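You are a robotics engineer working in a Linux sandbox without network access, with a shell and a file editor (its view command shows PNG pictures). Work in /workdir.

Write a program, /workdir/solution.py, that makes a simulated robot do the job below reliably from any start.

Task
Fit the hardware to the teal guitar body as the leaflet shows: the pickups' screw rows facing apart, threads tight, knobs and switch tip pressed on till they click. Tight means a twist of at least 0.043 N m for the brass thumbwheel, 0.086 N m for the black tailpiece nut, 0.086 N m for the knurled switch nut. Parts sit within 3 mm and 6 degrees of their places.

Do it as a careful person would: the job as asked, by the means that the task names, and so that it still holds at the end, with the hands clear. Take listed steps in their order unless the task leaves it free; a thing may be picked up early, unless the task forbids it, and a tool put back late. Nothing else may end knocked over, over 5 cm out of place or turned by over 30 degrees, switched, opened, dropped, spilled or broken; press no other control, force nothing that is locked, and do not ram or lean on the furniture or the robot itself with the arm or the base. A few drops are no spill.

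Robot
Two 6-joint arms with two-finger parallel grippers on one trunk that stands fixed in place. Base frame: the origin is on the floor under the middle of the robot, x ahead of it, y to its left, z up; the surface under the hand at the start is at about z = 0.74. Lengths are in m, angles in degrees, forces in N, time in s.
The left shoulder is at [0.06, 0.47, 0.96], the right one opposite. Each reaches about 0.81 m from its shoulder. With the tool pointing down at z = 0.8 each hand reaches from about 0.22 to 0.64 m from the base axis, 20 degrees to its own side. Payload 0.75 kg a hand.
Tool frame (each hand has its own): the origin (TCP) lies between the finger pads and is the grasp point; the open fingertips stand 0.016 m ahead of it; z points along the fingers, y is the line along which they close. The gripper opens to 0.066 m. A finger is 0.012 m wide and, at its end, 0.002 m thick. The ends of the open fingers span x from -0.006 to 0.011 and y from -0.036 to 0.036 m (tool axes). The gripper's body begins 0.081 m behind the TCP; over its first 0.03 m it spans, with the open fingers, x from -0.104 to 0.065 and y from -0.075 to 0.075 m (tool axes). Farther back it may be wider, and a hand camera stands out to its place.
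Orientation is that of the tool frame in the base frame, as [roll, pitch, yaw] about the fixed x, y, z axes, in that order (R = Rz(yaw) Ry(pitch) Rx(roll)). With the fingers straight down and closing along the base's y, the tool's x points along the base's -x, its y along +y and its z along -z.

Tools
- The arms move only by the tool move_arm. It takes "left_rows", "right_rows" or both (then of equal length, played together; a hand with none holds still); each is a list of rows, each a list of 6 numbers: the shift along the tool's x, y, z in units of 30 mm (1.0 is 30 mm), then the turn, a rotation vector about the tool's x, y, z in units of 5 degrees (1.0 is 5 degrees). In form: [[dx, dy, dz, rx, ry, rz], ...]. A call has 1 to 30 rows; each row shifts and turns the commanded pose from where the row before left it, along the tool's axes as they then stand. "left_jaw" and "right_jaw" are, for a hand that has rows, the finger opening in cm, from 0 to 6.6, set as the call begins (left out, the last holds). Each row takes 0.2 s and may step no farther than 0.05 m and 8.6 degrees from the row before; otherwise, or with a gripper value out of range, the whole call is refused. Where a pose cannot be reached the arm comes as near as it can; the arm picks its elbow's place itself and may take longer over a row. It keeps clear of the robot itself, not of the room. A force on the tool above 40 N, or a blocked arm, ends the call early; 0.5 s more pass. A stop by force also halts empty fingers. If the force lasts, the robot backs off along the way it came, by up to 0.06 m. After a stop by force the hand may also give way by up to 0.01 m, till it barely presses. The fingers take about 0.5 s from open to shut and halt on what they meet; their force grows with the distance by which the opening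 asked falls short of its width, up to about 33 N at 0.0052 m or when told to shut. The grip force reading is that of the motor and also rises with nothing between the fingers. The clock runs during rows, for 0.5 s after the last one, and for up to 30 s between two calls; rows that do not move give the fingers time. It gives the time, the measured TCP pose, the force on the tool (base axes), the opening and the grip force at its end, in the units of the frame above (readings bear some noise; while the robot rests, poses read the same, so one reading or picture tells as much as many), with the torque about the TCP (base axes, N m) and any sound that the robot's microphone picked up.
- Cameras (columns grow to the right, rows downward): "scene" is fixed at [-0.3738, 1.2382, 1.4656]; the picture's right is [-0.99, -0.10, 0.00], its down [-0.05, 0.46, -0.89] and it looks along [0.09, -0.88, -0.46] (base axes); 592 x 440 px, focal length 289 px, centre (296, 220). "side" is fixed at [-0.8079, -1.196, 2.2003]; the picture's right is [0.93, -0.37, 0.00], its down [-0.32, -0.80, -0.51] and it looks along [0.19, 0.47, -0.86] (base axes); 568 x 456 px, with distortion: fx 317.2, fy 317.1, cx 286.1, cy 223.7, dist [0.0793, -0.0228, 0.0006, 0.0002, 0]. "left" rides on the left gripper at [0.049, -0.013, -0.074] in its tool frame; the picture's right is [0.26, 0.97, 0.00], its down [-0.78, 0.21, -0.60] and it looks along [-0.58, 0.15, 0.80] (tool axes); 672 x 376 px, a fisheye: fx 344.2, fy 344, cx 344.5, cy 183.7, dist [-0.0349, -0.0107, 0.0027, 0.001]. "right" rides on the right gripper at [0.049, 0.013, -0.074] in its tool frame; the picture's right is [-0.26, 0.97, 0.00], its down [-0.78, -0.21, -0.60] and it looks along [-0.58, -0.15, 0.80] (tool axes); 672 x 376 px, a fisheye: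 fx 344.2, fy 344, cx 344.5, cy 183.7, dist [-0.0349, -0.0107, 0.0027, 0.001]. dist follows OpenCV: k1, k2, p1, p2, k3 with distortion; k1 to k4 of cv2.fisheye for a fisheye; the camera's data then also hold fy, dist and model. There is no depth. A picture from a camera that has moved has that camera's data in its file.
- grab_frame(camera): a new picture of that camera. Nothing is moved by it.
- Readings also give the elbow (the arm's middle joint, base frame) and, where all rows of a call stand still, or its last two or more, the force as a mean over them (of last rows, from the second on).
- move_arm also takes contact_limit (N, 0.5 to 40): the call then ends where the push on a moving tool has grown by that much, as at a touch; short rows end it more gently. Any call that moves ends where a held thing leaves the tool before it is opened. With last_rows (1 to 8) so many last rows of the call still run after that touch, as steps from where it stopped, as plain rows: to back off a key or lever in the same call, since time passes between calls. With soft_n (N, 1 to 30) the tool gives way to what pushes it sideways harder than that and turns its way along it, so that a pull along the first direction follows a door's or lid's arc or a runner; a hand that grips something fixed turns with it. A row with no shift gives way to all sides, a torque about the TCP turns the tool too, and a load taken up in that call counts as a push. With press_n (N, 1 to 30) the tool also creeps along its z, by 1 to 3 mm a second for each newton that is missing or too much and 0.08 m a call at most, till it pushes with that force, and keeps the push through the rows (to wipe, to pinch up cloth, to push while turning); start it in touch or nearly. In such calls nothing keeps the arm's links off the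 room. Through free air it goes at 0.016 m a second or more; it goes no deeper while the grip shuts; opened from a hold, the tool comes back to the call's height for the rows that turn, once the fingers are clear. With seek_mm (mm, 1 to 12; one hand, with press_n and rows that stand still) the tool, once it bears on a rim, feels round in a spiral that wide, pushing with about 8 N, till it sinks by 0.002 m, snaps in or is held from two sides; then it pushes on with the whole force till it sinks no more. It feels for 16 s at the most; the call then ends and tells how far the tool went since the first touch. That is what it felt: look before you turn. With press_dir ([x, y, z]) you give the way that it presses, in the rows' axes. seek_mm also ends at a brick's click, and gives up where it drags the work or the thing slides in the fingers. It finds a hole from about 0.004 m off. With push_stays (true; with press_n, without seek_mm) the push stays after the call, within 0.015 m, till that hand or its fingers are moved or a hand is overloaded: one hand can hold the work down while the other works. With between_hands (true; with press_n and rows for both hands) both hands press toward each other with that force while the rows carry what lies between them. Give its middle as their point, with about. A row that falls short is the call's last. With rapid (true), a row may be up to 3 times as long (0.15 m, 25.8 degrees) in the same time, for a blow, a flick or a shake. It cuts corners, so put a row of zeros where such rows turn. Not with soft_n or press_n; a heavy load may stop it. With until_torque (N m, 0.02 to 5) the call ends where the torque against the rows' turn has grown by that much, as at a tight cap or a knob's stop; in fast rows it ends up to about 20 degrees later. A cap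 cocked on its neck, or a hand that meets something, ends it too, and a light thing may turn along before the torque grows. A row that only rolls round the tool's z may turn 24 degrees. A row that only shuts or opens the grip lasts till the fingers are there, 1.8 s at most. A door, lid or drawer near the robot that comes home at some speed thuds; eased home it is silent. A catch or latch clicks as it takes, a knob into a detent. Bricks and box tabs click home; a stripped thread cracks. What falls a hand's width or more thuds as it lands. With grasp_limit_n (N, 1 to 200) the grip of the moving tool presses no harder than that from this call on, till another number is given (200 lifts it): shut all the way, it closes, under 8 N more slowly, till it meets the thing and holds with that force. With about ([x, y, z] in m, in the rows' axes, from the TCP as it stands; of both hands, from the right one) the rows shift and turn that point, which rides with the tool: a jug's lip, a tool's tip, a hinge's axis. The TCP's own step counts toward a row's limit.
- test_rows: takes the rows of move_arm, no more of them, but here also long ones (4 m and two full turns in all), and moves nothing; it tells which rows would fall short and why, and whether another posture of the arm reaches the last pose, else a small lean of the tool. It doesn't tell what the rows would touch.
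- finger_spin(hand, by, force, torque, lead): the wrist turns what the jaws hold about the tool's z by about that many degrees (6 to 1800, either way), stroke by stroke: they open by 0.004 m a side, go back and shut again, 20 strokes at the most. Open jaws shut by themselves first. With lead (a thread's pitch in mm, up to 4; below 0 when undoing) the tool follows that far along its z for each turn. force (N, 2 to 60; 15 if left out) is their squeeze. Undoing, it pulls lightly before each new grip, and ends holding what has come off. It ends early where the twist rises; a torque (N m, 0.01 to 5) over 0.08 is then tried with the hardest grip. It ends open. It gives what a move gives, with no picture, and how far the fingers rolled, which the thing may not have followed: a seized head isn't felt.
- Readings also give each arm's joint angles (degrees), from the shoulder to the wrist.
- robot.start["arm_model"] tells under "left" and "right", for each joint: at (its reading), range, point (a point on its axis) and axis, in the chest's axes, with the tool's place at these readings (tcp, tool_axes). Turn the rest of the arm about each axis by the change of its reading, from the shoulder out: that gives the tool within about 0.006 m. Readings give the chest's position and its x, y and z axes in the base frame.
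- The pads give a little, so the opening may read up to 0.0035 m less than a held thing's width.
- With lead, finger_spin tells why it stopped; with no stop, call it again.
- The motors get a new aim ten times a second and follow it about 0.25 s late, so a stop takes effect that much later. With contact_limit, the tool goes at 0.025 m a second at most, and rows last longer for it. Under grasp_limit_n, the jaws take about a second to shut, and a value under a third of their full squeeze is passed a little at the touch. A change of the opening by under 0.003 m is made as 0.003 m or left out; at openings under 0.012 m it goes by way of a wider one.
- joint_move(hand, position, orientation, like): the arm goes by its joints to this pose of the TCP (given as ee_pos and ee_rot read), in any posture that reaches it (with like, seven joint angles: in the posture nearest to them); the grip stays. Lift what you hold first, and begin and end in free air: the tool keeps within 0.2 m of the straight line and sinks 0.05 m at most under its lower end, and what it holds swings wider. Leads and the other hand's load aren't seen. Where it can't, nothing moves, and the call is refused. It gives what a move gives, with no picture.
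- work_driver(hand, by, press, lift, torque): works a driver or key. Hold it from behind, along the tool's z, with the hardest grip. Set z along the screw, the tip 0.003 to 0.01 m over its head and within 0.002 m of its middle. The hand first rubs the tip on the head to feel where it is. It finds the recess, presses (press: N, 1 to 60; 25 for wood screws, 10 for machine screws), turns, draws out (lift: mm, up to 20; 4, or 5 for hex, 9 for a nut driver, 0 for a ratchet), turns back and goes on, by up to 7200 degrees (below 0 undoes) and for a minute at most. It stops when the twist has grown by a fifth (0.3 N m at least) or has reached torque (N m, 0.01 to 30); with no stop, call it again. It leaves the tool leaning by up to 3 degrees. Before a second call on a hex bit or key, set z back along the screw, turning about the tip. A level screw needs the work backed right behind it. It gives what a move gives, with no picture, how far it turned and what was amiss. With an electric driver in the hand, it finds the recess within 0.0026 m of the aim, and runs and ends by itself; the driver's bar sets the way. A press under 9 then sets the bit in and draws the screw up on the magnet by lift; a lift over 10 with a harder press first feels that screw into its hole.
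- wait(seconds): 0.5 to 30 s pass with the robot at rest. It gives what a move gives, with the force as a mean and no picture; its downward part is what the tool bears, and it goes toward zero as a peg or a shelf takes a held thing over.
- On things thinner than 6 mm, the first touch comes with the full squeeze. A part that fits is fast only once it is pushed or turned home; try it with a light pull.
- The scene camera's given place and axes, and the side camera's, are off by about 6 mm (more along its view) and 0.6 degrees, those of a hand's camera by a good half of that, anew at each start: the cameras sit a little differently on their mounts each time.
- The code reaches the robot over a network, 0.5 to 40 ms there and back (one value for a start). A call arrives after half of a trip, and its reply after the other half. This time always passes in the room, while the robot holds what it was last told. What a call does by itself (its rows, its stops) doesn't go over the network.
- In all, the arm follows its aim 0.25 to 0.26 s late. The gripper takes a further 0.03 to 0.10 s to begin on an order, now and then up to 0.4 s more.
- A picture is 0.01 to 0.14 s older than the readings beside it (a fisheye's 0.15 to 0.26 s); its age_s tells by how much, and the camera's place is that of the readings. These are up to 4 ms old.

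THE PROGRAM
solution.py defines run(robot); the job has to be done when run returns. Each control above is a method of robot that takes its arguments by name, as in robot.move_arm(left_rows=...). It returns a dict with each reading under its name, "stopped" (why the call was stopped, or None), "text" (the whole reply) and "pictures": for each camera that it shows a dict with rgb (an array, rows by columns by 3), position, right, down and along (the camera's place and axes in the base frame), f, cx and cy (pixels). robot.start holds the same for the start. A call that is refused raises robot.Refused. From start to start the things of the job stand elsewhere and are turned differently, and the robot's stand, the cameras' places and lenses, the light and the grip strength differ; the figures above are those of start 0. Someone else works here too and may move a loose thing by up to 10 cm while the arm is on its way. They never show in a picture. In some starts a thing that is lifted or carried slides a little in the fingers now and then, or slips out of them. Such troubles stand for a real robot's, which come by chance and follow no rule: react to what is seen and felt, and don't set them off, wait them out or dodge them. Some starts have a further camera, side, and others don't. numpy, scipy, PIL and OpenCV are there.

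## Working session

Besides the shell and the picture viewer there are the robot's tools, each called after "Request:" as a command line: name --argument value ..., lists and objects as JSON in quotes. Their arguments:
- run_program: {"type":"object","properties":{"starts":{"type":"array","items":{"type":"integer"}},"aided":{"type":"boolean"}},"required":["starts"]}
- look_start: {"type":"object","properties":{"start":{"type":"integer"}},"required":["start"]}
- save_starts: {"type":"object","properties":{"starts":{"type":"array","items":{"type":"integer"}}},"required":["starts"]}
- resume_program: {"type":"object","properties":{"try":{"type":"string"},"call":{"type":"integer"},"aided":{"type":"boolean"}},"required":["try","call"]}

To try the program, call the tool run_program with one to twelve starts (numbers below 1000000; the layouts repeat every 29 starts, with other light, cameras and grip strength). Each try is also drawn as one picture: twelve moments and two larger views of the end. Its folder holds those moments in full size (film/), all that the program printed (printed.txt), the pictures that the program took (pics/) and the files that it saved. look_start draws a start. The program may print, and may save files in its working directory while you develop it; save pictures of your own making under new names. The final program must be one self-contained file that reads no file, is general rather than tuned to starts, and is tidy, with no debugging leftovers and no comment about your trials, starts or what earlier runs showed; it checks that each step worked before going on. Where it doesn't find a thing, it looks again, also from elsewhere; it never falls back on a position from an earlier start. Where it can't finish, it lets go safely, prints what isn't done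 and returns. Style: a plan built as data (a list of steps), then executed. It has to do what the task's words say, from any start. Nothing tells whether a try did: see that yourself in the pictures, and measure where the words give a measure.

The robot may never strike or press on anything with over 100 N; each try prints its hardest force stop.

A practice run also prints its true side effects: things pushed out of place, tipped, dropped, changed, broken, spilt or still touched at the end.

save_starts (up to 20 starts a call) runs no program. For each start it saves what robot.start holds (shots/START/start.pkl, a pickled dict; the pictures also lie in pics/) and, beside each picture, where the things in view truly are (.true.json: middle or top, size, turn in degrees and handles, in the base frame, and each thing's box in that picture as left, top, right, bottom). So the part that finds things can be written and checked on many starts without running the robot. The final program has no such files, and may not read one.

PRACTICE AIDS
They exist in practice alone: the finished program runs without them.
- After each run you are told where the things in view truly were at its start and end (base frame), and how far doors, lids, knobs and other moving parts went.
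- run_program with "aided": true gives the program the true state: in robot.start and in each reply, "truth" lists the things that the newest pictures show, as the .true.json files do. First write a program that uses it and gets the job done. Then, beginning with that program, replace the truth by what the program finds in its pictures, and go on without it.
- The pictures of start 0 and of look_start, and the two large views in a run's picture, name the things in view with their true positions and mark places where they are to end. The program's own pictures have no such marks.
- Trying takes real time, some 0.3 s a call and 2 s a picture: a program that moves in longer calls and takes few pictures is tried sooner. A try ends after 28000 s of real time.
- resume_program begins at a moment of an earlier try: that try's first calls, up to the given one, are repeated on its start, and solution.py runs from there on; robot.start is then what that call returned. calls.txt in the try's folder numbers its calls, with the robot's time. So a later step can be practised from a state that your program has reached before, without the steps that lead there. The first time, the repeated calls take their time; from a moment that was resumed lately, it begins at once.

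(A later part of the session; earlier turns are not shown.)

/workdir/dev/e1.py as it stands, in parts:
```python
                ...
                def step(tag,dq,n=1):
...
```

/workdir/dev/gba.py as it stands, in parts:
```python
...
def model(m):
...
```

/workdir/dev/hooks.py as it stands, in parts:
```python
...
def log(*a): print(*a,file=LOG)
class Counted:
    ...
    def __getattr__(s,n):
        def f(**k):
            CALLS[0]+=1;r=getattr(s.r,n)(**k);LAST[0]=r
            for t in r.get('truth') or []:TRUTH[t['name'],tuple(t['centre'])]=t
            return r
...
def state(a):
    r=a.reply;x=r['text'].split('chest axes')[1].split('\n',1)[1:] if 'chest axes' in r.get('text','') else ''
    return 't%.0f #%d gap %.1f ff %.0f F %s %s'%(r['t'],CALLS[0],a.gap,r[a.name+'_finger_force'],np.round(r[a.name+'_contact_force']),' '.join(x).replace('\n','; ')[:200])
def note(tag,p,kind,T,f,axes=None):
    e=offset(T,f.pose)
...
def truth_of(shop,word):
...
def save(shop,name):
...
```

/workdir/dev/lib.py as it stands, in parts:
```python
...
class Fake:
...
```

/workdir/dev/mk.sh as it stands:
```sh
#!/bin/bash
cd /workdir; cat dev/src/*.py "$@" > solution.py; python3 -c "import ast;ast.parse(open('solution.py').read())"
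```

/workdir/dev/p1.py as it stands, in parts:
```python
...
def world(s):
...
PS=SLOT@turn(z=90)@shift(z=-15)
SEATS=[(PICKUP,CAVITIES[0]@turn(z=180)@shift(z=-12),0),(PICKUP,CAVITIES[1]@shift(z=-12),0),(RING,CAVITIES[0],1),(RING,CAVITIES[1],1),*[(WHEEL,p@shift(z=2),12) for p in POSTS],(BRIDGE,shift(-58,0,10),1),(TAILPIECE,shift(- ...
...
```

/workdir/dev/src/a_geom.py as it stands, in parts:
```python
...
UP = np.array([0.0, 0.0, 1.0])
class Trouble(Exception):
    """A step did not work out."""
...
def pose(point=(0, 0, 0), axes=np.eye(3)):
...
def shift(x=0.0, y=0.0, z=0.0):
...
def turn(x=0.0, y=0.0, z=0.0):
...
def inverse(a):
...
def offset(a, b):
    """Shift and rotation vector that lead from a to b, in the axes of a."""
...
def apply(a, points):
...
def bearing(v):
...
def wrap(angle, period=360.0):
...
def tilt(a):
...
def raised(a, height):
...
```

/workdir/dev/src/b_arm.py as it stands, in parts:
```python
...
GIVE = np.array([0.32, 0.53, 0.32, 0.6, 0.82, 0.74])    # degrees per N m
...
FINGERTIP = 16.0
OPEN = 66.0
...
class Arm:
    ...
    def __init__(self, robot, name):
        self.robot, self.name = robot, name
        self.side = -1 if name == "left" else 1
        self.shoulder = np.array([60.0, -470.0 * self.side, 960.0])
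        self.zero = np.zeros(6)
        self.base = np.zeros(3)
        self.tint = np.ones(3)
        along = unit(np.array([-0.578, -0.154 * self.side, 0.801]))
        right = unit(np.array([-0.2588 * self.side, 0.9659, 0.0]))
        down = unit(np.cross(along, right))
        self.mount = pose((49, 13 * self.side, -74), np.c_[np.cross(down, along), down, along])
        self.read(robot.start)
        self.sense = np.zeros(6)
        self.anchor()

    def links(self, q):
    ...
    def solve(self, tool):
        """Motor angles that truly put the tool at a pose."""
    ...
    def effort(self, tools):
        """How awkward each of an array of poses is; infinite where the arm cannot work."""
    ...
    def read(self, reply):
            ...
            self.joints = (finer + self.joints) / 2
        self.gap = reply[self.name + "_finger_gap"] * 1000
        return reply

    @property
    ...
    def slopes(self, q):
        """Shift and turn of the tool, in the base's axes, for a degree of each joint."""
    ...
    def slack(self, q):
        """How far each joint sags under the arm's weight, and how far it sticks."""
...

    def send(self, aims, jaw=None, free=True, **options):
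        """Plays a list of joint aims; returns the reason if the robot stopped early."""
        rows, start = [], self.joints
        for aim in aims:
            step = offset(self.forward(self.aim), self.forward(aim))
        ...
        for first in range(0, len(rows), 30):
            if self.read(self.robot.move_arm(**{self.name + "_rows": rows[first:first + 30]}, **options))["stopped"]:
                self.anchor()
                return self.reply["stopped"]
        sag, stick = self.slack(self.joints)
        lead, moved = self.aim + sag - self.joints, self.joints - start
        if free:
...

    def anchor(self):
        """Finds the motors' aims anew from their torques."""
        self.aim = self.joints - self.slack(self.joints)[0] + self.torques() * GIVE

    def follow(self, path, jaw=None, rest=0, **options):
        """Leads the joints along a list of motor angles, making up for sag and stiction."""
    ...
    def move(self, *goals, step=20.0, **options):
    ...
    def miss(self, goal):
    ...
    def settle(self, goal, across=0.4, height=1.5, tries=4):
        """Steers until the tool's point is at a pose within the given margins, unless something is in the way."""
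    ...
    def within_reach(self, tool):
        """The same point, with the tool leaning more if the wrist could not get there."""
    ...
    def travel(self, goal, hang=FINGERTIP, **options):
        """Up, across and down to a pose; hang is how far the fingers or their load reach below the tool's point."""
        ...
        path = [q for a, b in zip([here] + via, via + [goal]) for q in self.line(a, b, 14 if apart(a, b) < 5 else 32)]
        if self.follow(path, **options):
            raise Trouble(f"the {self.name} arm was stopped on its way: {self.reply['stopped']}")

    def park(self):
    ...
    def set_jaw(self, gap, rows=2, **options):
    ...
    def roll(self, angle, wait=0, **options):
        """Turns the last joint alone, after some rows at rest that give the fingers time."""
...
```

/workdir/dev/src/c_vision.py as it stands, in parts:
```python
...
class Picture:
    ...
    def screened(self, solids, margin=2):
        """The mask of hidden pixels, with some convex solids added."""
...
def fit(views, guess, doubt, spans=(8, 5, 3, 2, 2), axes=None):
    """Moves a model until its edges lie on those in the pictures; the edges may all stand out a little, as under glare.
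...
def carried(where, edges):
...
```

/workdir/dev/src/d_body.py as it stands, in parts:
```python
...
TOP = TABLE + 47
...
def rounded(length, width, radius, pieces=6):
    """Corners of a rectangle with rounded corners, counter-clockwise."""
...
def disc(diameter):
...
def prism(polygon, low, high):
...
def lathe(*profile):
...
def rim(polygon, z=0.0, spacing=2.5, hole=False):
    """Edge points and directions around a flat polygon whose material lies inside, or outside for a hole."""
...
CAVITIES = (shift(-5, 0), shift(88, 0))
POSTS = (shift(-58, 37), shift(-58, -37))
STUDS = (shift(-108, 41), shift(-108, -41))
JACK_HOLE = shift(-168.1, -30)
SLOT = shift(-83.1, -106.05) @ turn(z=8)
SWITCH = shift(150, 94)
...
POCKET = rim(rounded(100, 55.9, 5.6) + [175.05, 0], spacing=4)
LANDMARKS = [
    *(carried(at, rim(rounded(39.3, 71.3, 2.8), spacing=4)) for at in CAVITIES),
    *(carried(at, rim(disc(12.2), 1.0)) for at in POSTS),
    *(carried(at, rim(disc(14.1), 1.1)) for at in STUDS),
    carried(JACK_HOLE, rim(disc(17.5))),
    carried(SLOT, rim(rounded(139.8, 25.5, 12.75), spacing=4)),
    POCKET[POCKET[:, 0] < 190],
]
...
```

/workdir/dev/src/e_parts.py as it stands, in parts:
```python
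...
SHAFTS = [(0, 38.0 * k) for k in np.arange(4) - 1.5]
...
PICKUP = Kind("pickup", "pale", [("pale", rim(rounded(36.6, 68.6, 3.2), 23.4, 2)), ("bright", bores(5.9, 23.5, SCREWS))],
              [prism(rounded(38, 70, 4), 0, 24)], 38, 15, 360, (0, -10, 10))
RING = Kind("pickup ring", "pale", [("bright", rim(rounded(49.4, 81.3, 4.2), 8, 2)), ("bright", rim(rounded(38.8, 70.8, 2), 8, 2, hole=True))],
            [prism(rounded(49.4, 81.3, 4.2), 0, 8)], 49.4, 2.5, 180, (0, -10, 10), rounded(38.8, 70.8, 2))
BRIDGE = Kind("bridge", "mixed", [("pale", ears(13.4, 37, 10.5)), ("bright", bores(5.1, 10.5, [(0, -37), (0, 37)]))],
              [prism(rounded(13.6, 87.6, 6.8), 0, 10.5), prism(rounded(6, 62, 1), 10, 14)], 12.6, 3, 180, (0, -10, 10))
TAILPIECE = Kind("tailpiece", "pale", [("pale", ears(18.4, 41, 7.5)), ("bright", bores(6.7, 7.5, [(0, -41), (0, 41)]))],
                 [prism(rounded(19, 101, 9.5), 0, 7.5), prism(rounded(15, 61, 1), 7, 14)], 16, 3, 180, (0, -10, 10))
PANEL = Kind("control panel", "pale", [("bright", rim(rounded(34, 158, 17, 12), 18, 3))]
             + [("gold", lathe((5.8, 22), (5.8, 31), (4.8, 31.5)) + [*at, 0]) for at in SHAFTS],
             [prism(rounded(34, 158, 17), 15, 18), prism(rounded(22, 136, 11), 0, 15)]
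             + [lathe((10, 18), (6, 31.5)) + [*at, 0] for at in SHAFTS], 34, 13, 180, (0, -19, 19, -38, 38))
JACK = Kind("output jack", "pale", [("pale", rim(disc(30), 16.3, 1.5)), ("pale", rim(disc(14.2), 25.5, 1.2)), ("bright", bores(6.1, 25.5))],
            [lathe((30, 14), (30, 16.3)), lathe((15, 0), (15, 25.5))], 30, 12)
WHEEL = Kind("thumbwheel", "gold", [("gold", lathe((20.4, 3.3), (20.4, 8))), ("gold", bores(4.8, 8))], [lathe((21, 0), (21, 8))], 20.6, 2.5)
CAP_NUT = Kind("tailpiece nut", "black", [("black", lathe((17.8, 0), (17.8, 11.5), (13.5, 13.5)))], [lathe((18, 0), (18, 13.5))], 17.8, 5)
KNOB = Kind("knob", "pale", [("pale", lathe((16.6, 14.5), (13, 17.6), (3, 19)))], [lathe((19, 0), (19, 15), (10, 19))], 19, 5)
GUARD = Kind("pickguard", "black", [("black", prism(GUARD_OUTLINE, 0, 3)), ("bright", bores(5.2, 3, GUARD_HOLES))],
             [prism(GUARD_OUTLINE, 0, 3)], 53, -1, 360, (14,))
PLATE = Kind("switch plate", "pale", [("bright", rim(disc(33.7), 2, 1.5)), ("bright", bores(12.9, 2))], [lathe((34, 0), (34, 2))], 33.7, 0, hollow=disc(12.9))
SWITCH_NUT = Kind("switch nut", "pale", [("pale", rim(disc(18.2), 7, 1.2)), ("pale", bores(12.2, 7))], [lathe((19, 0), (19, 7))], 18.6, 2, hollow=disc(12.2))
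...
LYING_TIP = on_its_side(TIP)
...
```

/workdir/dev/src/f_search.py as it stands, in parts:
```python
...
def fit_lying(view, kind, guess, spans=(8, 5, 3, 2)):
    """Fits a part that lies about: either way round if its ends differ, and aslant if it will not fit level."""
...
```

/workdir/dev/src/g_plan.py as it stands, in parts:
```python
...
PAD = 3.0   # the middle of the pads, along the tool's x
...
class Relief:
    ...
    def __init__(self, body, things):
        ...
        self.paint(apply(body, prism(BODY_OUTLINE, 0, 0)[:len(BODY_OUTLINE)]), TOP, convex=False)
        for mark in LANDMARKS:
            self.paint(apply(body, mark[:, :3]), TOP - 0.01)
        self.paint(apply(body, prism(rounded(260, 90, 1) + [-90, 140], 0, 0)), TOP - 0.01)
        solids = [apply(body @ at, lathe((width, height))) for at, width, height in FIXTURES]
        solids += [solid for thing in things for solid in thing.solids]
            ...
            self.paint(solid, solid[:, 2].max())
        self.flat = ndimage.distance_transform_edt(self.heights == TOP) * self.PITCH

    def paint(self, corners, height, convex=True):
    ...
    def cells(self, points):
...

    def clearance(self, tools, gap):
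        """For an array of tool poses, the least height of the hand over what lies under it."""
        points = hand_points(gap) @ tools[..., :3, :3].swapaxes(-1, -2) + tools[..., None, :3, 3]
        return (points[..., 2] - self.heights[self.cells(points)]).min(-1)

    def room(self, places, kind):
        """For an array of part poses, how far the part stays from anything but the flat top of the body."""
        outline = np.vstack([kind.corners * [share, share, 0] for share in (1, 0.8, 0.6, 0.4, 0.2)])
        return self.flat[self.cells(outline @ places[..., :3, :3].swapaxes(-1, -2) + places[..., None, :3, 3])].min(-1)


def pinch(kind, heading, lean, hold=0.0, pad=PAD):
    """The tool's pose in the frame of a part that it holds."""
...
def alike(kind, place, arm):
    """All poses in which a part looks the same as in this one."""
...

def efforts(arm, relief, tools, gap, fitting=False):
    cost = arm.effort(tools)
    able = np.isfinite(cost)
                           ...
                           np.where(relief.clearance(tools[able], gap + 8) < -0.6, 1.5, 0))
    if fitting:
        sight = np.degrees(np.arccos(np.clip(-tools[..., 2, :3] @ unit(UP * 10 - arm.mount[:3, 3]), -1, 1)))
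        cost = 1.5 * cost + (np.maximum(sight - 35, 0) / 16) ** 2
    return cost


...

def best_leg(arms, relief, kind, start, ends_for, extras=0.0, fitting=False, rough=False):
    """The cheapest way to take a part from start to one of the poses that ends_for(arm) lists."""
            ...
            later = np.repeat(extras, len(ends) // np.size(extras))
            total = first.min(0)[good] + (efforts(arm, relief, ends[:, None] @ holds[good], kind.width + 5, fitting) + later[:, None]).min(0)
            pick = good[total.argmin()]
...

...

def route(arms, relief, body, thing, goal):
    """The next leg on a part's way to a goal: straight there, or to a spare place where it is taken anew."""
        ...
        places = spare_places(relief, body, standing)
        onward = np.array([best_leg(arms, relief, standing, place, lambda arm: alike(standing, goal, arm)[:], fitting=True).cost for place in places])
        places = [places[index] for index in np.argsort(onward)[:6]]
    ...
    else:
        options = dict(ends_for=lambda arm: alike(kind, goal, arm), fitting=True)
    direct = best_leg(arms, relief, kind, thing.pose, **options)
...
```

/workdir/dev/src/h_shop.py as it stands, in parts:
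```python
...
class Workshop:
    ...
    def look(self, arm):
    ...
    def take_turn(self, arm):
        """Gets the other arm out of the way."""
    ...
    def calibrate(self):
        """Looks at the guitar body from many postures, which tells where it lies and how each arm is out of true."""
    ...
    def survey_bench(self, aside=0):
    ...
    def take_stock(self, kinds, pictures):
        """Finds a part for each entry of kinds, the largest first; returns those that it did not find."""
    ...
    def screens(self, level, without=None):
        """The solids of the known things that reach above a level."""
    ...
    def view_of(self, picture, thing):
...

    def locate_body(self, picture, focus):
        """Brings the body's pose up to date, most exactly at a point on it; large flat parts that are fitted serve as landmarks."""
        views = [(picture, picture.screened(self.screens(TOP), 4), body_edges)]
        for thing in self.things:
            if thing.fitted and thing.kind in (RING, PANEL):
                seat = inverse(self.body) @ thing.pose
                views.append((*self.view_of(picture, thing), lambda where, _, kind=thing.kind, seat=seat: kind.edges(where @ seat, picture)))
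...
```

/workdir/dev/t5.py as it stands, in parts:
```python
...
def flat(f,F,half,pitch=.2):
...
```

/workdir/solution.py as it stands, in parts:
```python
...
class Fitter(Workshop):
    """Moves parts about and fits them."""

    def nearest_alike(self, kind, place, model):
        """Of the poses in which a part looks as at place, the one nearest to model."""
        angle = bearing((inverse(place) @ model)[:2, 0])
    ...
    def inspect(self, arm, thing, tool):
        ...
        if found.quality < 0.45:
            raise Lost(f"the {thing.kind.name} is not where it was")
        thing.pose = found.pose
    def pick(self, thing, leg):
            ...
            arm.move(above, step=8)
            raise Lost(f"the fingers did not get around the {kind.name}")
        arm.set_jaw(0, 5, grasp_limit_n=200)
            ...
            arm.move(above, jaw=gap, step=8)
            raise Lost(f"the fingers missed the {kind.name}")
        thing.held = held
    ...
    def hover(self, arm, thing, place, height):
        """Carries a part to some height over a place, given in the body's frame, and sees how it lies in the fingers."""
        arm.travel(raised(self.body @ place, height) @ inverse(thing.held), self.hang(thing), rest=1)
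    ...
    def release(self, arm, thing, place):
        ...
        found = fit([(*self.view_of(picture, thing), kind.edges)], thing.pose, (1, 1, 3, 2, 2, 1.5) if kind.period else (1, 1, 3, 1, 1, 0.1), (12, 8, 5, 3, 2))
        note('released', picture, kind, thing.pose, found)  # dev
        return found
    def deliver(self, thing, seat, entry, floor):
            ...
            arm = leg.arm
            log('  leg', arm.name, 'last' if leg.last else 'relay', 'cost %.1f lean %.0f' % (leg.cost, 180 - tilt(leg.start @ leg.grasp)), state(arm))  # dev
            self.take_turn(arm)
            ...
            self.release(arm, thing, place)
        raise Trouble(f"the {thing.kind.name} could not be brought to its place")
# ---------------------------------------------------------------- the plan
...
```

```bash
cd /workdir; python3 - <<'E'
import re
def sub(f,a,b,n=1):
    s=open(f).read();assert s.count(a)>=1,(f,a);open(f,'w').write(s.replace(a,b) if n==0 else s.replace(a,b,n))
f='dev/src/b_arm.py'
sub(f,'''        self.read(robot.start)
        self.sense = np.zeros(6)
        self.anchor()
''','''        self.clicks = 0
        self.read(robot.start)
        self.sense = np.zeros(6)
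        self.aim = self.felt_aim()
''')
sub(f,'''        self.gap = reply[self.name + "_finger_gap"] * 1000
''','''        self.gap = reply[self.name + "_finger_gap"] * 1000
        self.clicks += "click" in reply.get("text", "")
''')
sub(f,'''            if self.read(self.robot.move_arm(**{self.name + "_rows": rows[first:first + 30]}, **options))["stopped"]:
                self.anchor()
                return self.reply["stopped"]
''','''            stopped = self.play(rows[first:first + 30], **options)
            if stopped:
                self.anchor()
                return stopped
''')
sub(f,'''    def send(self, aims,''','''    def felt_aim(self):
        return self.joints - self.slack(self.joints)[0] + self.torques() * GIVE

    def play(self, rows, **options):
        return self.read(self.robot.move_arm(**{self.name + "_rows": rows}, **options))["stopped"]

    def send(self, aims,''')
sub(f,'''        """Finds the motors' aims anew from their torques."""
        self.aim = self.joints - self.slack(self.joints)[0] + self.torques() * GIVE
''','''        """Rests a moment and finds the motors' aims anew from their torques."""
        self.play([[0] * 6] * 3)
        self.aim = self.felt_aim()

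    def bear(self, force, rows=6):
        """Pushes straight down with a force, without letting the hand tip; 0 lets up again."""
        sag, stick = self.slack(self.joints)
        torques = -force * np.degrees(self.slopes(self.joints)[2]) / 1000
        goal = self.joints - sag + torques * GIVE + np.clip(torques, -1, 1) * stick
        return self.send(list(np.linspace(self.aim, goal, rows + 1)[1:]), free=False)
''')
sub(f,'''        if self.follow(path, **options):
            raise Trouble(f"the {self.name} arm was stopped on its way: {self.reply['stopped']}")
''','''        stopped = self.follow(path, **options)
        if stopped:
            raise Trouble(f"the {self.name} arm was stopped on its way: {stopped}")
''')
sub(f,"        rows, start = [], self.joints\n","        rows, start = [], self.joints\n")

f='dev/src/d_body.py'
sub(f,'''LANDMARKS = [
    *(carried(at, rim(rounded(39.3, 71.3, 2.8), spacing=4)) for at in CAVITIES),
''','''NARROW_OPENINGS = [carried(JACK_HOLE, rim(disc(17.5))), carried(SLOT, rim(rounded(139.8, 25.5, 12.75), spacing=4))]
LANDMARKS = NARROW_OPENINGS + [
    *(carried(at, rim(rounded(39.3, 71.3, 2.8), spacing=4)) for at in CAVITIES),
''')
sub(f,'''    carried(JACK_HOLE, rim(disc(17.5))),
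    carried(SLOT, rim(rounded(139.8, 25.5, 12.75), spacing=4)),
''','')

f='dev/src/g_plan.py'
sub(f,'''        for mark in LANDMARKS:
            self.paint(apply(body, mark[:, :3]), TOP - 0.01)
        self.paint(apply(body, prism(rounded(260, 90, 1) + [-90, 140], 0, 0)), TOP - 0.01)
''','''        for index, mark in enumerate(LANDMARKS):
            self.paint(apply(body, mark[:, :3]), TOP - (0.01 if index < len(NARROW_OPENINGS) else 0.1))
        self.paint(apply(body, prism(rounded(260, 90, 1) + [-90, 140], 0, 0)), TOP - 0.1)
''')
sub(f,'''        self.flat = ndimage.distance_transform_edt(self.heights == TOP) * self.PITCH
''','''        self.flat = [ndimage.distance_transform_edt(abs(self.heights - TOP) < dip) * self.PITCH for dip in (0.005, 0.05)]
''')
sub(f,'''        """For an array of part poses, how far the part stays from anything but the flat top of the body."""''','''        """For an array of part poses, how far the part stays from anything but the body's flat top; broad parts bridge narrow openings."""''')
sub(f,"return self.flat[self.cells(outline","return self.flat[int(kind.width > 35)][self.cells(outline")

f='dev/src/e_parts.py'
sub(f,"+ [lathe((10, 18), (6, 31.5)) + [*at, 0] for at in SHAFTS], 34, 13, 180,","+ [lathe((10, 18), (6, 31.5)) + [*at, 0] for at in SHAFTS], 34, 14, 180,")
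sub(f,"[lathe((30, 14), (30, 16.3)), lathe((15, 0), (15, 25.5))], 30, 12)","[lathe((30, 14), (30, 16.3)), lathe((15, 0), (15, 25.5))], 14.2, 17.5)")
E
cat > dev/src/i_hands.py <<'E'
# ---------------------------------------------------------------- handling

class Fitter(Workshop):
    """Moves parts about and fits them."""

    def nearest_alike(self, kind, place, model):
        """Of the poses in which a part looks as at place, the one nearest to model."""
        angle = bearing((inverse(place) @ model)[:2, 0])
        return place @ turn(z=angle - wrap(angle, kind.period) if kind.period else angle)

    def inspect(self, arm, thing, tool):
        """Looks at a part from a little behind a pose of the tool; returns the part's pose as this arm sees it."""
        arm.travel(arm.within_reach(tool @ shift(x=15, z=-55)), jaw=OPEN, rest=1)
        picture = self.look(arm)
        if thing.aboard:
            self.locate_body(picture, thing.pose[:3, 3])
        found = fit_lying(self.view_of(picture, thing), thing.kind, thing.pose, (20, 14, 8, 5, 3, 2))
        note('inspect', picture, thing.kind, thing.pose, found)  # dev
        if found.quality < 0.45:
            raise Trouble(f"the {thing.kind.name} is not where it was")
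        thing.pose = raised(found.pose, thing.pose[2, 3] - found.pose[2, 3])
        return found.pose

    def pick(self, thing, leg):
        arm, kind = leg.arm, thing.kind
        seen = self.inspect(arm, thing, leg.start @ leg.grasp)
        tool = self.nearest_alike(kind, seen, leg.start) @ leg.grasp
        relief = self.relief(thing)
        span = np.ptp(apply(inverse(leg.grasp), kind.corners)[:, 1]) if leg.rough else kind.width
        gap = next((span + spare for spare in (16, 12) if relief.clearance(raised(tool, 2), span + spare + 4) > 0), span + 8)
        above = tool @ shift(z=kind.grip - kind.height - 5)
        arm.move(above, jaw=gap, step=12)
        arm.settle(above, across=1.5, height=4, tries=2)
        arm.settle(tool, across=1.0, height=0.7)
        log('    at', offset(tool, arm.tool), state(arm))  # dev
        if arm.miss(tool)[2] < -3.5:
            raise Trouble(f"the fingers did not get around the {kind.name}")
        arm.set_jaw(0, 5, grasp_limit_n=200)
        log('    shut', offset(tool, arm.tool), state(arm))  # dev
        if not self.gripping(arm, kind):
            raise Trouble(f"the fingers missed the {kind.name}")
        thing.held = inverse(leg.grasp)
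        thing.held[[0, 2], 3] += (inverse(arm.tool) @ tool)[[0, 2], 3]

    def gripping(self, arm, kind):
        return kind.width - 5 < arm.gap < kind.width + 4

    def hang(self, thing):
        return max(apply(thing.held, thing.kind.corners)[:, 2].max(), FINGERTIP)

    def hover(self, arm, thing, place, height, host=None):
        """Carries a part to some height over a place, given in the body's frame, and sees how it lies in the fingers."""
        kind = thing.kind
        arm.travel(raised(self.body @ place, height) @ inverse(thing.held), self.hang(thing), rest=1)
        if not self.gripping(arm, kind):
            raise Trouble(f"the {kind.name} slipped out of the fingers")
        picture = self.look(arm)
        thing.pose = picture.tool @ thing.held
        self.locate_body(picture, (self.body @ place)[:3, 3], host)
        swivel = 8 if kind.height < 4 else 1.5 if kind.period else 0.4
        found = fit([(picture, picture.hidden, kind.edges)], picture.tool @ thing.held,
                    (1.5, 0.3, 0.6, 0.3, swivel, 0.6 if kind.period else 0.1), (10, 6, 4, 3, 2), picture.tool)
        note('in hand', picture, kind, picture.tool @ thing.held, found, picture.tool)  # dev
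        if found.quality > 0.45:
            thing.held = inverse(picture.tool) @ found.pose

    def holding_at(self, thing, place, height):
        """The pose of the tool that holds a part at some height over a place."""
        return raised(self.body @ place, height) @ inverse(thing.held)

    def height(self, arm, thing, place):
        return (arm.tool @ thing.held)[2, 3] - (self.body @ place)[2, 3]

    def insert(self, arm, thing, place, step):
        """Lowers a held part into its place as far as it slides; where it lands on a rim, feels about and then looks again."""
        deep = max(step.entry - 4, step.floor)
        for attempt in range(4):
            self.hover(arm, thing, place, step.entry + 12, step.host)
            arm.move(self.holding_at(thing, place, step.entry + 6), step=6)
            arm.settle(self.holding_at(thing, place, step.entry + 2), across=0.4, height=1.0, tries=6)
            log('    over', offset(self.body @ place, arm.tool @ thing.held), state(arm))  # dev
            arm.settle(self.holding_at(thing, place, deep), across=1.5, height=1.0, tries=2)
            log('    in', offset(self.body @ place, arm.tool @ thing.held), state(arm))  # dev
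            if self.height(arm, thing, place) > (step.entry + deep) / 2:
                self.look(arm)  # dev
                if not arm.send([arm.aim] * 2, press_n=4, seek_mm=2 + attempt, press_dir=(-arm.tool[2, :3]).tolist()):
                    arm.anchor()
                log('    seek', offset(self.body @ place, arm.tool @ thing.held), state(arm))  # dev
            arm.settle(self.holding_at(thing, place, step.floor - 0.5), across=2.5, height=1.0, tries=2)
            log('    down', offset(self.body @ place, arm.tool @ thing.held), state(arm))  # dev
            arm.anchor()
            if self.height(arm, thing, place) < step.floor + min(4, (step.entry - step.floor) * 0.6):
                return
        raise Trouble(f"the {thing.kind.name} would not go into its place")

    def let_go(self, arm, thing, place):
        arm.set_jaw(thing.kind.width + 7, 3)
        thing.held, thing.pose, thing.aboard = None, self.body @ place, True

    def review(self, arm, thing):
        """Backs the open fingers off a part and looks how it lies."""
        kind, tool = thing.kind, arm.tool
        arm.move(tool @ shift(z=kind.grip - kind.height - 6), step=5)
        arm.move(arm.within_reach(tool @ shift(x=15, z=-55)), jaw=OPEN, rest=1)
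        picture = self.look(arm)
        self.locate_body(picture, thing.pose[:3, 3])
        found = fit([(*self.view_of(picture, thing), kind.edges)], thing.pose, (1, 1, 3, 2, 2, 1.5) if kind.period else (1, 1, 3, 1, 1, 0.1), (12, 8, 5, 3, 2))
        note('released', picture, kind, thing.pose, found)  # dev
        return found

    def put_down(self, arm, thing, place):
        """Sets a held part on the body's top."""
        self.hover(arm, thing, place, 12)
        arm.move(self.holding_at(thing, place, 4), step=6)
        arm.settle(self.holding_at(thing, place, -0.5), across=3, height=0.8, tries=2)
        log('    put', offset(self.body @ place, arm.tool @ thing.held), state(arm))  # dev
        place = inverse(self.body) @ pose((arm.tool @ thing.held)[:3, 3] - UP * self.height(arm, thing, place), (self.body @ place)[:3, :3])
        self.let_go(arm, thing, place)
        arm.move(arm.tool @ shift(z=thing.kind.grip - thing.kind.height - 8), step=5)

    def bring(self, thing, seat, floor):
        """Takes a part in the hand that can fit it, if need be by way of spare places on the body; returns the arm and the place."""
        for _ in range(6):
            leg = route(self.arms, self.relief(thing), self.body, thing, raised(self.body @ seat, floor))
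            arm = leg.arm
            log('  leg', arm.name, 'last' if leg.last else 'relay', 'cost %.1f lean %.0f' % (leg.cost, 180 - tilt(leg.start @ leg.grasp)), state(arm))  # dev
            self.take_turn(arm)
            body = self.body
            self.pick(thing, leg)
            final = leg.last and not thing.kind.upright
            costs = efforts(arm, self.relief(thing), self.body @ inverse(body) @ leg.ends @ leg.grasp, thing.kind.width + 5, final) + leg.extras
            place = inverse(body) @ leg.ends[costs.argmin()]
            if final:
                return arm, raised(place, -floor)
            self.put_down(arm, thing, place)
            if leg.last:
                thing.kind, frame = thing.kind.upright
                thing.pose = thing.pose @ frame
        raise Trouble(f"the {thing.kind.name} could not be brought to its place")

    def strokes(self, arm, thing):
        """Where the hand stands to turn a part on its thread, and between which angles its last joint can then roll."""
        kind, relief = thing.kind, self.relief(thing)
        heading = bearing(thing.pose[:3, 3] - arm.shoulder) - bearing(thing.pose[:2, 0])
        leaning = np.array([thing.pose @ pinch(kind, heading, lean, pad=0) for lean in range(0, 41, 2)])
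        tool = leaning[np.isfinite(arm.effort(leaning)).argmax()]
        angles = np.arange(-150, 151, 3) * -arm.side
        tools = np.array([tool @ turn(z=arm.side * (angle - arm.solve(tool)[0][5])) for angle in angles])
        clear = np.minimum(*(relief.clearance(tools, kind.width + spare) for spare in (0, 8))) > -2.5
        runs = ndimage.label(clear & (abs(tools[:, 2, 1]) < 0.14))[0]
        if not runs.any():
            raise Trouble(f"there is no room to turn the {kind.name}")
        run = runs == np.bincount(runs)[1:].argmax() + 1
        centre = shift(*-PAD * tools[run, :3, 0].mean(0)) @ tools[run][-1]
        return centre, angles[run][-1], angles[run][0]

    def screw(self, arm, thing, step):
        """Turns a part down its thread, stroke by stroke, until the twist has risen in two strokes running."""
        kind = thing.kind
        centre, start, end = self.strokes(arm, thing)
        log('    strokes', start, end, 'lean %.0f' % (180 - tilt(centre)))  # dev
        arm.move(arm.tool @ shift(z=kind.grip - kind.height - step.floor - 4), jaw=kind.width + 9, step=6)
        arm.move(centre @ shift(z=kind.grip - kind.height - step.floor - 4))
        arm.settle(centre @ shift(z=kind.grip - kind.height - step.floor - 4), across=1.2, height=3, tries=2)
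        turned, firm = 0, 0
        while turned < 10 * 360 and firm < 2:
            arm.settle(centre, across=1.2, height=1.2, tries=3)
            stopped = arm.roll(end, wait=5, jaw=0, grasp_limit_n=step.squeeze, until_torque=step.torque, free=False)
            turned += abs(arm.joints[5] - start)
            log('    stroke', round(turned), -arm.miss(centre), arm.torques()[5].round(2), state(arm))  # dev
            if not self.gripping(arm, kind):
                raise Trouble(f"the fingers lost the {kind.name}")
            firm = firm + 1 if stopped else 0
            arm.roll(start if firm < 2 else arm.aim[5], wait=2, jaw=kind.width + 8)
        if firm < 2:
            raise Trouble(f"the {kind.name} did not get tight")

    def press(self, arm, thing, place, step):
        """Pushes a held part down until it clicks."""
        heard = arm.clicks
        for force in (6, 12, 18, 24, 30):
            arm.bear(force, 3)
            log('    press', force, offset(self.body @ place, arm.tool @ thing.held), state(arm))  # dev
            if arm.clicks > heard:
                break
        arm.bear(0)
        log('    let up', offset(self.body @ place, arm.tool @ thing.held), state(arm))  # dev
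        if arm.clicks == heard:
            raise Trouble(f"the {thing.kind.name} did not click")

    def fit_part(self, thing, step):
        seat = step.seat
        if step.host:
            seat = inverse(self.body) @ next(other for other in self.things if other.kind is step.host).pose @ seat
        arm, place = self.bring(thing, seat, step.floor)
        self.insert(arm, thing, place, step)
        if step.push:
            self.press(arm, thing, place, step)
        self.let_go(arm, thing, place)
        if step.torque:
            self.screw(arm, thing, step)
        found = self.review(arm, thing)
        x, y, _, _, _, angle = offset(thing.pose, found.pose)
        if found.quality > 0.6 and thing.kind in (RING, PANEL):
            thing.pose = thing.pose @ shift(x, y) @ turn(z=angle)
        thing.fitted = True


E
cat > dev/src/k_plan.py <<'E'
# ---------------------------------------------------------------- the plan

@dataclass
class Step:
    title: str
    kind: Kind
    seat: np.ndarray    # where the part ends, in the frame of the body or of its host
    entry: float        # height over the seat at which it starts to enter
    floor: float = 0.0  # height over the seat down to which it slides freely
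    torque: float = 0.0
    squeeze: float = 0.0
    push: float = 0.0
    host: Kind = None


PLAN = [
    Step("bridge pickup", PICKUP, CAVITIES[0] @ turn(z=180) @ shift(z=-12), 12),
    Step("neck pickup", PICKUP, CAVITIES[1] @ shift(z=-12), 12),
    *(Step("pickup ring", RING, at, 12) for at in CAVITIES),
    *(Step("thumbwheel", WHEEL, at @ shift(z=1.2), 20, 5.5, torque=0.08, squeeze=14) for at in POSTS),
    Step("bridge", BRIDGE, shift(-58, 0, 9.2), 13),
    Step("tailpiece", TAILPIECE, shift(-108, 0, 1.5), 17),
    *(Step("tailpiece nut", CAP_NUT, at @ shift(z=9), 9, 4, torque=0.12, squeeze=20) for at in STUDS),
    Step("output jack", JACK, JACK_HOLE @ shift(z=-14), 14),
    Step("control panel", PANEL, SLOT @ turn(z=90) @ shift(z=-15), 15, 1.5),
    *(Step("knob", KNOB, shift(*at, 21), 10, 3, push=25, host=PANEL) for at in SHAFTS),
    Step("pickguard", GUARD, shift(93.6, -80.3, 6.5) @ turn(z=-90), 8.5),
    Step("switch plate", PLATE, SWITCH, 10),
    Step("switch nut", SWITCH_NUT, SWITCH @ shift(z=2), 9, 5, torque=0.12, squeeze=20),
    Step("switch tip", LYING_TIP, SWITCH @ shift(z=13), 9, 3, push=20),
]
E
python3 - <<'E'
def sub(f,a,b):
    s=open(f).read();assert s.count(a)==1,(f,a);open(f,'w').write(s.replace(a,b))
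f='/workdir/dev/src/h_shop.py'
sub(f,'''    def locate_body(self, picture, focus):
        """Brings the body's pose up to date, most exactly at a point on it; large flat parts that are fitted serve as landmarks."""
        views = [(picture, picture.screened(self.screens(TOP), 4), body_edges)]
        for thing in self.things:
            if thing.fitted and thing.kind in (RING, PANEL):
''','''    def locate_body(self, picture, focus, host=None):
        """Brings the body's pose up to date, most exactly at a point on it; large fitted parts are landmarks, a host the only one."""
        views = [] if host else [(picture, picture.screened(self.screens(TOP), 4), body_edges)]
        for thing in self.things:
            if thing.fitted and thing.kind in ((host,) if host else (RING, PANEL)):
''')
f='/workdir/dev/hooks.py'
sub(f,'''            for t in r.get('truth') or []''','''            x=[l for l in r.get('text','').split('\\n') if l.strip() and not l.startswith(('t:','left_','right_','chest '))]
            if x and n!='grab_frame':log('        #%d >>'%CALLS[0],' | '.join(x)[:260])
            for t in r.get('truth') or []''')
sub(f,"""    r=a.reply;x=r['text'].split('chest axes')[1].split('\\n',1)[1:] if 'chest axes' in r.get('text','') else ''
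""","""    r=a.reply;x=''
""")
E
cat > dev/x3.py <<'E'
def run(robot):
    s=Fitter(Counted(robot));n=int(os.getcwd().split('start')[-1]);s.calibrate()
    log('missing',[k.name for k in s.take_stock([x.kind for x in PLAN],s.survey_bench())]);save(s,'stock')
    todo={0:[4,5,6],1:[7,8,9],2:[10,11,12,13],3:[17,18,19],4:[17,18,19],5:[11,14,15,10]}[n]
    for i in todo:
        st=PLAN[i];log('STEP',i,st.title);t=min([t for t in s.things if t.kind.name==st.kind.name and not t.fitted],key=lambda t:t.pose[0,3])
        try:
            s.fit_part(t,st)
        except Trouble as e:
            log('TROUBLE',e)
            for a in s.arms:
                if a.gap<65:a.set_jaw(a.gap+12);a.anchor();a.move(raised(a.tool,40),step=8);s.look(a)
            t.held=None;t.fitted=True
        log('  truth',truth_of(s,st.kind.name.split()[-1]));save(s,i)
E
dev/mk.sh dev/hooks.py dev/x3.py; cat dev/p1.py
```

```text
from lib import *
from lay import layout
import time
st=load('runs/010_start0/001l_cal.pkl')['read'];A=[Arm(Fake(st),h) for h in('left','right')]
K={'pickup':PICKUP,'ring':RING,'bridge':BRIDGE,'tailpiece':TAILPIECE,'panel':PANEL,'jack':JACK,'thumbwheel':WHEEL,'nut':CAP_NUT,'knob':KNOB,'pickguard':GUARD,'plate':PLATE,'tip':LYING_TIP}
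def world(s):
    L=layout(s);b=[t for t in L if 'body' in t['name']][0];B=shift(b['centre'][0]*1000,b['centre'][1]*1000,TOP)@turn(z=b['yaw']);T=[]
    for t in L:
        k=SWITCH_NUT if 'switch nut' in t['name'] else K.get(t['name'].split()[-1])
        if k:T.append(Thing(k,shift(t['centre'][0]*1000,t['centre'][1]*1000,748 if k is GUARD else 740)@turn(z=t['yaw']-(90 if k in(PANEL,GUARD) else 0))))
    return B,T
PS=SLOT@turn(z=90)@shift(z=-15)
SEATS=[(PICKUP,CAVITIES[0]@turn(z=180)@shift(z=-12),0),(PICKUP,CAVITIES[1]@shift(z=-12),0),(RING,CAVITIES[0],1),(RING,CAVITIES[1],1),*[(WHEEL,p@shift(z=2),12) for p in POSTS],(BRIDGE,shift(-58,0,10),1),(TAILPIECE,shift(-108,0,1.5),1),*[(CAP_NUT,p@shift(z=9),4) for p in STUDS],(JACK,JACK_HOLE@shift(z=-14),3),(PANEL,PS,3),*[(KNOB,PS@shift(*s,21),0) for s in SHAFTS],(GUARD,shift(92,-85,5.8)@turn(z=-90),1),(PLATE,SWITCH,1),(SWITCH_NUT,SWITCH@shift(z=2),2),(LYING_TIP,SWITCH@shift(z=13),0)]
if __name__=='__main__':
  rng=np.random.default_rng(0)
  for s in map(int,sys.argv[1:]):
    B,T=world(s);o=[];t0=time.time()
    for k,seat,lg in SEATS:
        c=[t for t in T if t.kind is k and not t.fitted]
        if not c:
            while True:
                p=shift(rng.uniform(280,740),rng.uniform(-500,B[1,3]-260),740)@turn(z=rng.uniform(0,360))
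                if all(apart(p,t.pose)>t.kind.radius+30 for t in T) and np.hypot(p[0,3]-60,p[1,3]+470)<720:break
            c=[Thing(k,p)];T+=c
        t=c[0];w=k.name[:2]+k.name[-2:]+':'
        try:
          for i in range(5):
            R=Relief(B,[x for x in T if x is not t]);leg=route(A,R,B,t,raised(B@seat,lg));G=leg.start@leg.grasp
            c=efforts(leg.arm,R,leg.ends@leg.grasp,k.width+5,leg.last and not t.kind.upright)+leg.extras;e=leg.ends[c.argmin()];E=e@leg.grasp
            w+='%s%s%.0f>%.0f '%(leg.arm.name[0].upper(),'*'*leg.rough,180-tilt(G),(180-tilt(E))*np.sign(-E[2,0]))
            t.pose=e;t.aboard=True
            if leg.last and t.kind.upright:t.pose=e@t.kind.upright[1];t.kind=t.kind.upright[0]
            elif leg.last:break
        except Trouble as e:w+='FAIL '
        t.pose=B@seat;t.fitted=True;o.append(w)
    print(s,'%.0fs'%(time.time()-t0),*o,flush=True)
```

```bash
cd /workdir; python3 - <<'E'
s=open('dev/p1.py').read()
a=s.index("PS=SLOT");b=s.index("if __name__")
s=s[:a]+"PS=PLAN[11].seat\nSEATS=[(x.kind,PS@x.seat if x.host else x.seat,x.floor,x) for x in PLAN]\n"+s[b:]
s=s.replace("for k,seat,lg in SEATS","for k,seat,lg,step in SEATS").replace("B,T=world(s);","B,T=world(s);F=Fitter(Fake(st));F.body=B;F.things=T;")
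s=s.replace("t.pose=B@seat;t.fitted=True;o.append(w)","""t.pose=B@seat;t.fitted=True
        if step.torque:
            try:c_,a_,b_=F.strokes(leg.arm,t);w+='[%d L%.0f]'%(abs(a_-b_),180-tilt(c_))
            except Trouble:w+='[NONE]'
        o.append(w)""")
open('dev/p1.py','w').write(s)
E
(python3 dev/p1.py 0 1 2 > /tmp/a.txt 2>&1 & python3 dev/p1.py 3 4 5 > /tmp/b.txt 2>&1; wait); cat /tmp/a.txt /tmp/b.txt
```

```text
0 11s piup:L7>7  piup:L0>0 R7>7  ping:L7>7  ping:L0>0 R7>7  thel:R0>0 L7>7 [300 L0] thel:R21>-21 [48 L18] brge:L0>0  tace:L0>0  taut:R0>0 L0>0 [300 L0] taut:R21>21 L0>0 [300 L0] ouck:R14>14 L0>0  coel:R14>-14  knob:R7>7  knob:R14>14  knob:R0>0 L0>0  knob:R28>28 L0>0  pird:R0>0  swte:R7>7  swut:R14>14 [300 L2] swip:R42>-48 R7>7 
1 17s piup:L0>0  piup:L0>0 R14>14  ping:L0>0  ping:L21>21  thel:R0>0 L0>0 [300 L0] thel:R0>0 L0>0 [300 L0] brge:L14>14  tace:L0>0  taut:R0>0 L7>7 [300 L0] taut:R0>0 L7>7 [300 L0] ouck:R0>0 L7>7  coel:R28>-28  knob:R21>-21  knob:R0>0 L7>7  knob:R0>0 L7>7  knob:R0>0 L7>7  pird:R0>0  swte:R14>14  swut:R35>-35 [102 L10] swip:R14>-14 L42>48 R14>14 
2 9s piup:L21>-21  piup:L0>0 R0>0  ping:L21>-21  ping:L0>0 R0>0  thel:R21>-21 [48 L20] thel:R14>14 [300 L8] brge:L7>7  tace:L0>0  taut:R7>7 L7>7 [300 L0] taut:R7>7 L0>0 [300 L0] ouck:R0>0 L7>7  coel:R7>7  knob:R21>-21  knob:R7>7  knob:R14>14  knob:R21>21  pird:R0>0  swte:R0>0  swut:R0>0 [300 L0] swip:R42>-48 R7>7 
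3 14s piup:L7>7  piup:L0>0 R7>7  ping:L41>-41  ping:L0>0 R7>7  thel:R0>0 L7>7 [300 L0] thel:R28>-28 [48 L18] brge:L0>0  tace:L0>0  taut:R0>0 L0>0 [300 L0] taut:R0>0 L0>0 [300 L0] ouck:R7>7 L0>0  coel:R14>-14  knob:R28>-28  knob:R14>-14  knob:R0>0 L0>0  knob:R28>28 L0>0  pird:R0>0  swte:R7>7  swut:R14>14 [300 L2] swip:R42>-48 R7>7 
4 15s piup:L7>7  piup:L0>0 R0>0  ping:L14>-14  ping:L0>0 R7>7  thel:R0>0 L7>7 [300 L0] thel:R7>7 L0>0 [300 L0] brge:L0>0  tace:L0>0  taut:R0>0 L0>0 [300 L0] taut:R0>0 L0>0 [300 L0] ouck:R21>21 L0>0  coel:R14>-14  knob:R7>7  knob:R14>-14  knob:R0>0 L0>0  knob:R0>0 L0>0  pird:R0>0  swte:R7>7  swut:R35>-35 [300 L2] swip:R7>-7 R42>-48 R7>7 
5 9s piup:L7>-7  piup:L0>0 R0>0  ping:L7>7  ping:L0>0 R7>7  thel:R14>14 L7>7 [300 L0] thel:R21>-21 [48 L18] brge:L0>0  tace:L14>-14  taut:R21>21 L0>0 [300 L0] taut:R14>14 L0>0 [300 L0] ouck:R7>7 L0>0  coel:R14>-14  knob:R7>7  knob:R14>-14  knob:R0>0 L0>0  knob:R14>14 L0>0  pird:R0>0  swte:R28>-28  swut:R7>7 [300 L2] swip:R42>-48 R7>7 
```

```bash
cd /workdir; cat > dev/sub.py <<'E'
def sub(f,a,b,n=1):
    f=f if '/' in f else '/workdir/dev/src/'+[x for x in __import__('os').listdir('/workdir/dev/src') if x.startswith(f+'_')][0]
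    s=open(f).read();assert (s.count(a)==1 if n==1 else s.count(a)>=1),(f,s.count(a),a);open(f,'w').write(s.replace(a,b))
E
PYTHONPATH=dev python3 - <<'E'
from sub import sub
sub('g','''    def clearance(self, tools, gap):
        """For an array of tool poses, the least height of the hand over what lies under it."""''','''    def clearance(self, tools, gap, support=0.0):
        """For an array of tool poses, the least height of the hand over what lies under it; it may brush a support of the given height."""''')
sub('g',"return (points[..., 2] - self.heights","return (np.maximum(points[..., 2], support) - self.heights")
sub('g','''def efforts(arm, relief, tools, gap, fitting=False):
''','''def efforts(arm, relief, tools, gap, care=0):
    """The cost of each of an array of tool poses; care tells how much an easy posture and a good view matter."""
''')
sub('g',"    if fitting:\n","    if care:\n")
sub('g',"cost = 1.5 * cost +","cost = care * cost +")
sub('g',"extras=0.0, fitting=False,","extras=0.0, care=0,")
sub('g',"kind.width + 5, fitting)","kind.width + 5, care)")
sub('g',"lambda arm: alike(standing, goal, arm)[:], fitting=True)","lambda arm: alike(standing, goal, arm), care=care)")
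sub('g',"alike(kind, goal, arm), fitting=True)","alike(kind, goal, arm), care=care)")
sub('g',"def route(arms, relief, body, thing, goal):","def route(arms, relief, body, thing, goal, care):")
sub('i',"def bring(self, thing, seat, floor):","def bring(self, thing, seat, step):")
sub('i',"raised(self.body @ seat, floor))","raised(self.body @ seat, step.floor), step.care)")
sub('i',"thing.kind.width + 5, final)","thing.kind.width + 5, final * step.care)")
sub('i',"raised(place, -floor)","raised(place, -step.floor)")
sub('i',"self.bring(thing, seat, step.floor)","self.bring(thing, seat, step)")
sub('i',"clear = np.minimum(*(relief.clearance(tools, kind.width + spare) for spare in (0, 8))) > -2.5","clear = np.minimum(*(relief.clearance(tools, kind.width + spare, thing.pose[2, 3] + 1) for spare in (0, 8))) > 0")
sub('k','''    host: Kind = None
''','''    host: Kind = None

    @property
    def care(self):
        return 6 if self.torque else 2.5 if self.push else 1.5
''')
sub('dev/p1.py',"raised(B@seat,lg))","raised(B@seat,lg),step.care)")
sub('dev/p1.py',"leg.last and not t.kind.upright)","(leg.last and not t.kind.upright)*step.care)")
E
(python3 dev/p1.py 0 1 2 > /tmp/a.txt 2>&1 & python3 dev/p1.py 3 4 5 > /tmp/b.txt 2>&1; wait); cat /tmp/a.txt /tmp/b.txt
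```

```text
0 14s piup:L7>7  piup:L0>0 R7>7  ping:L7>7  ping:L0>0 R7>7  thel:R0>0 L7>7 [300 L0] thel:R0>0 L0>0 [300 L0] brge:L0>0  tace:L0>0  taut:R0>0 L0>0 [54 L0] taut:R21>21 L0>0 [93 L0] ouck:R14>14 L0>0  coel:R14>-14  knob:R7>7  knob:R14>14  knob:R0>0 L0>0  knob:R28>28 L0>0  pird:R0>0  swte:R7>7  swut:R14>14 [300 L2] swip:R42>-48 R7>7 
1 21s piup:L0>0  piup:L0>0 R14>14  ping:L0>0  ping:L21>21  thel:R0>0 L0>0 [300 L0] thel:R0>0 L0>0 [300 L0] brge:L14>14  tace:L0>0  taut:R0>0 L0>0 [48 L0] taut:R0>0 L0>0 [90 L0] ouck:R0>0 L7>7  coel:R28>-28  knob:R0>0 L0>0  knob:R0>0 L0>0  knob:R0>0 L0>0  knob:R0>0 L0>0  pird:R0>0  swte:R14>14  swut:R35>35 R14>14 [102 L10] swip:R14>-14 L42>48 R14>14 
2 12s piup:L21>-21  piup:L0>0 R0>0  ping:L21>-21  ping:L0>0 R0>0  thel:R21>21 L14>14 [300 L6] thel:R14>14 [300 L8] brge:L7>7  tace:L0>0  taut:R7>7 L7>7 [57 L0] taut:R7>7 L0>0 [90 L0] ouck:R0>0 L7>7  coel:R7>7  knob:R14>-14  knob:R7>7  knob:R14>14  knob:R14>14 L0>0  pird:R0>0  swte:R0>0  swut:R7>7 [300 L0] swip:R42>-48 R7>7 
3 15s piup:L7>7  piup:L0>0 R7>7  ping:L41>-41  ping:L0>0 R7>7  thel:R0>0 L7>7 [300 L0] thel:R21>21 L0>0 [300 L0] brge:L0>0  tace:L0>0  taut:R0>0 L0>0 [54 L0] taut:R0>0 L0>0 [93 L0] ouck:R7>7 L0>0  coel:R14>-14  knob:R28>28 L0>0  knob:R14>14  knob:R0>0 L0>0  knob:R28>28 L0>0  pird:R0>0  swte:R7>7  swut:R14>14 [300 L2] swip:R42>-48 R7>7 
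4 18s piup:L7>7  piup:L0>0 R0>0  ping:L14>-14  ping:L0>0 R7>7  thel:R0>0 L7>7 [300 L0] thel:R7>7 L0>0 [300 L0] brge:L0>0  tace:L0>0  taut:R0>0 L0>0 [54 L0] taut:R0>0 L0>0 [93 L0] ouck:R21>21 L0>0  coel:R14>-14  knob:R7>7  knob:R14>14  knob:R0>0 L0>0  knob:R0>0 L0>0  pird:R0>0  swte:R7>7  swut:R35>35 R7>7 [300 L2] swip:R7>-7 R42>-48 R7>7 
5 13s piup:L7>-7  piup:L0>0 R0>0  ping:L7>7  ping:L0>0 R7>7  thel:R14>14 L7>7 [300 L0] thel:R0>0 L0>0 [300 L0] brge:L0>0  tace:L14>-14  taut:R21>21 L0>0 [54 L0] taut:R14>14 L0>0 [93 L0] ouck:R7>7 L0>0  coel:R14>-14  knob:R7>7  knob:R14>14  knob:R0>0 L0>0  knob:R14>14 L0>0  pird:R0>0  swte:R28>-28  swut:R7>7 [300 L2] swip:R42>-48 R7>7 
```

```bash
cd /workdir; dev/mk.sh dev/hooks.py dev/x3.py
```

```text
(no output)
```

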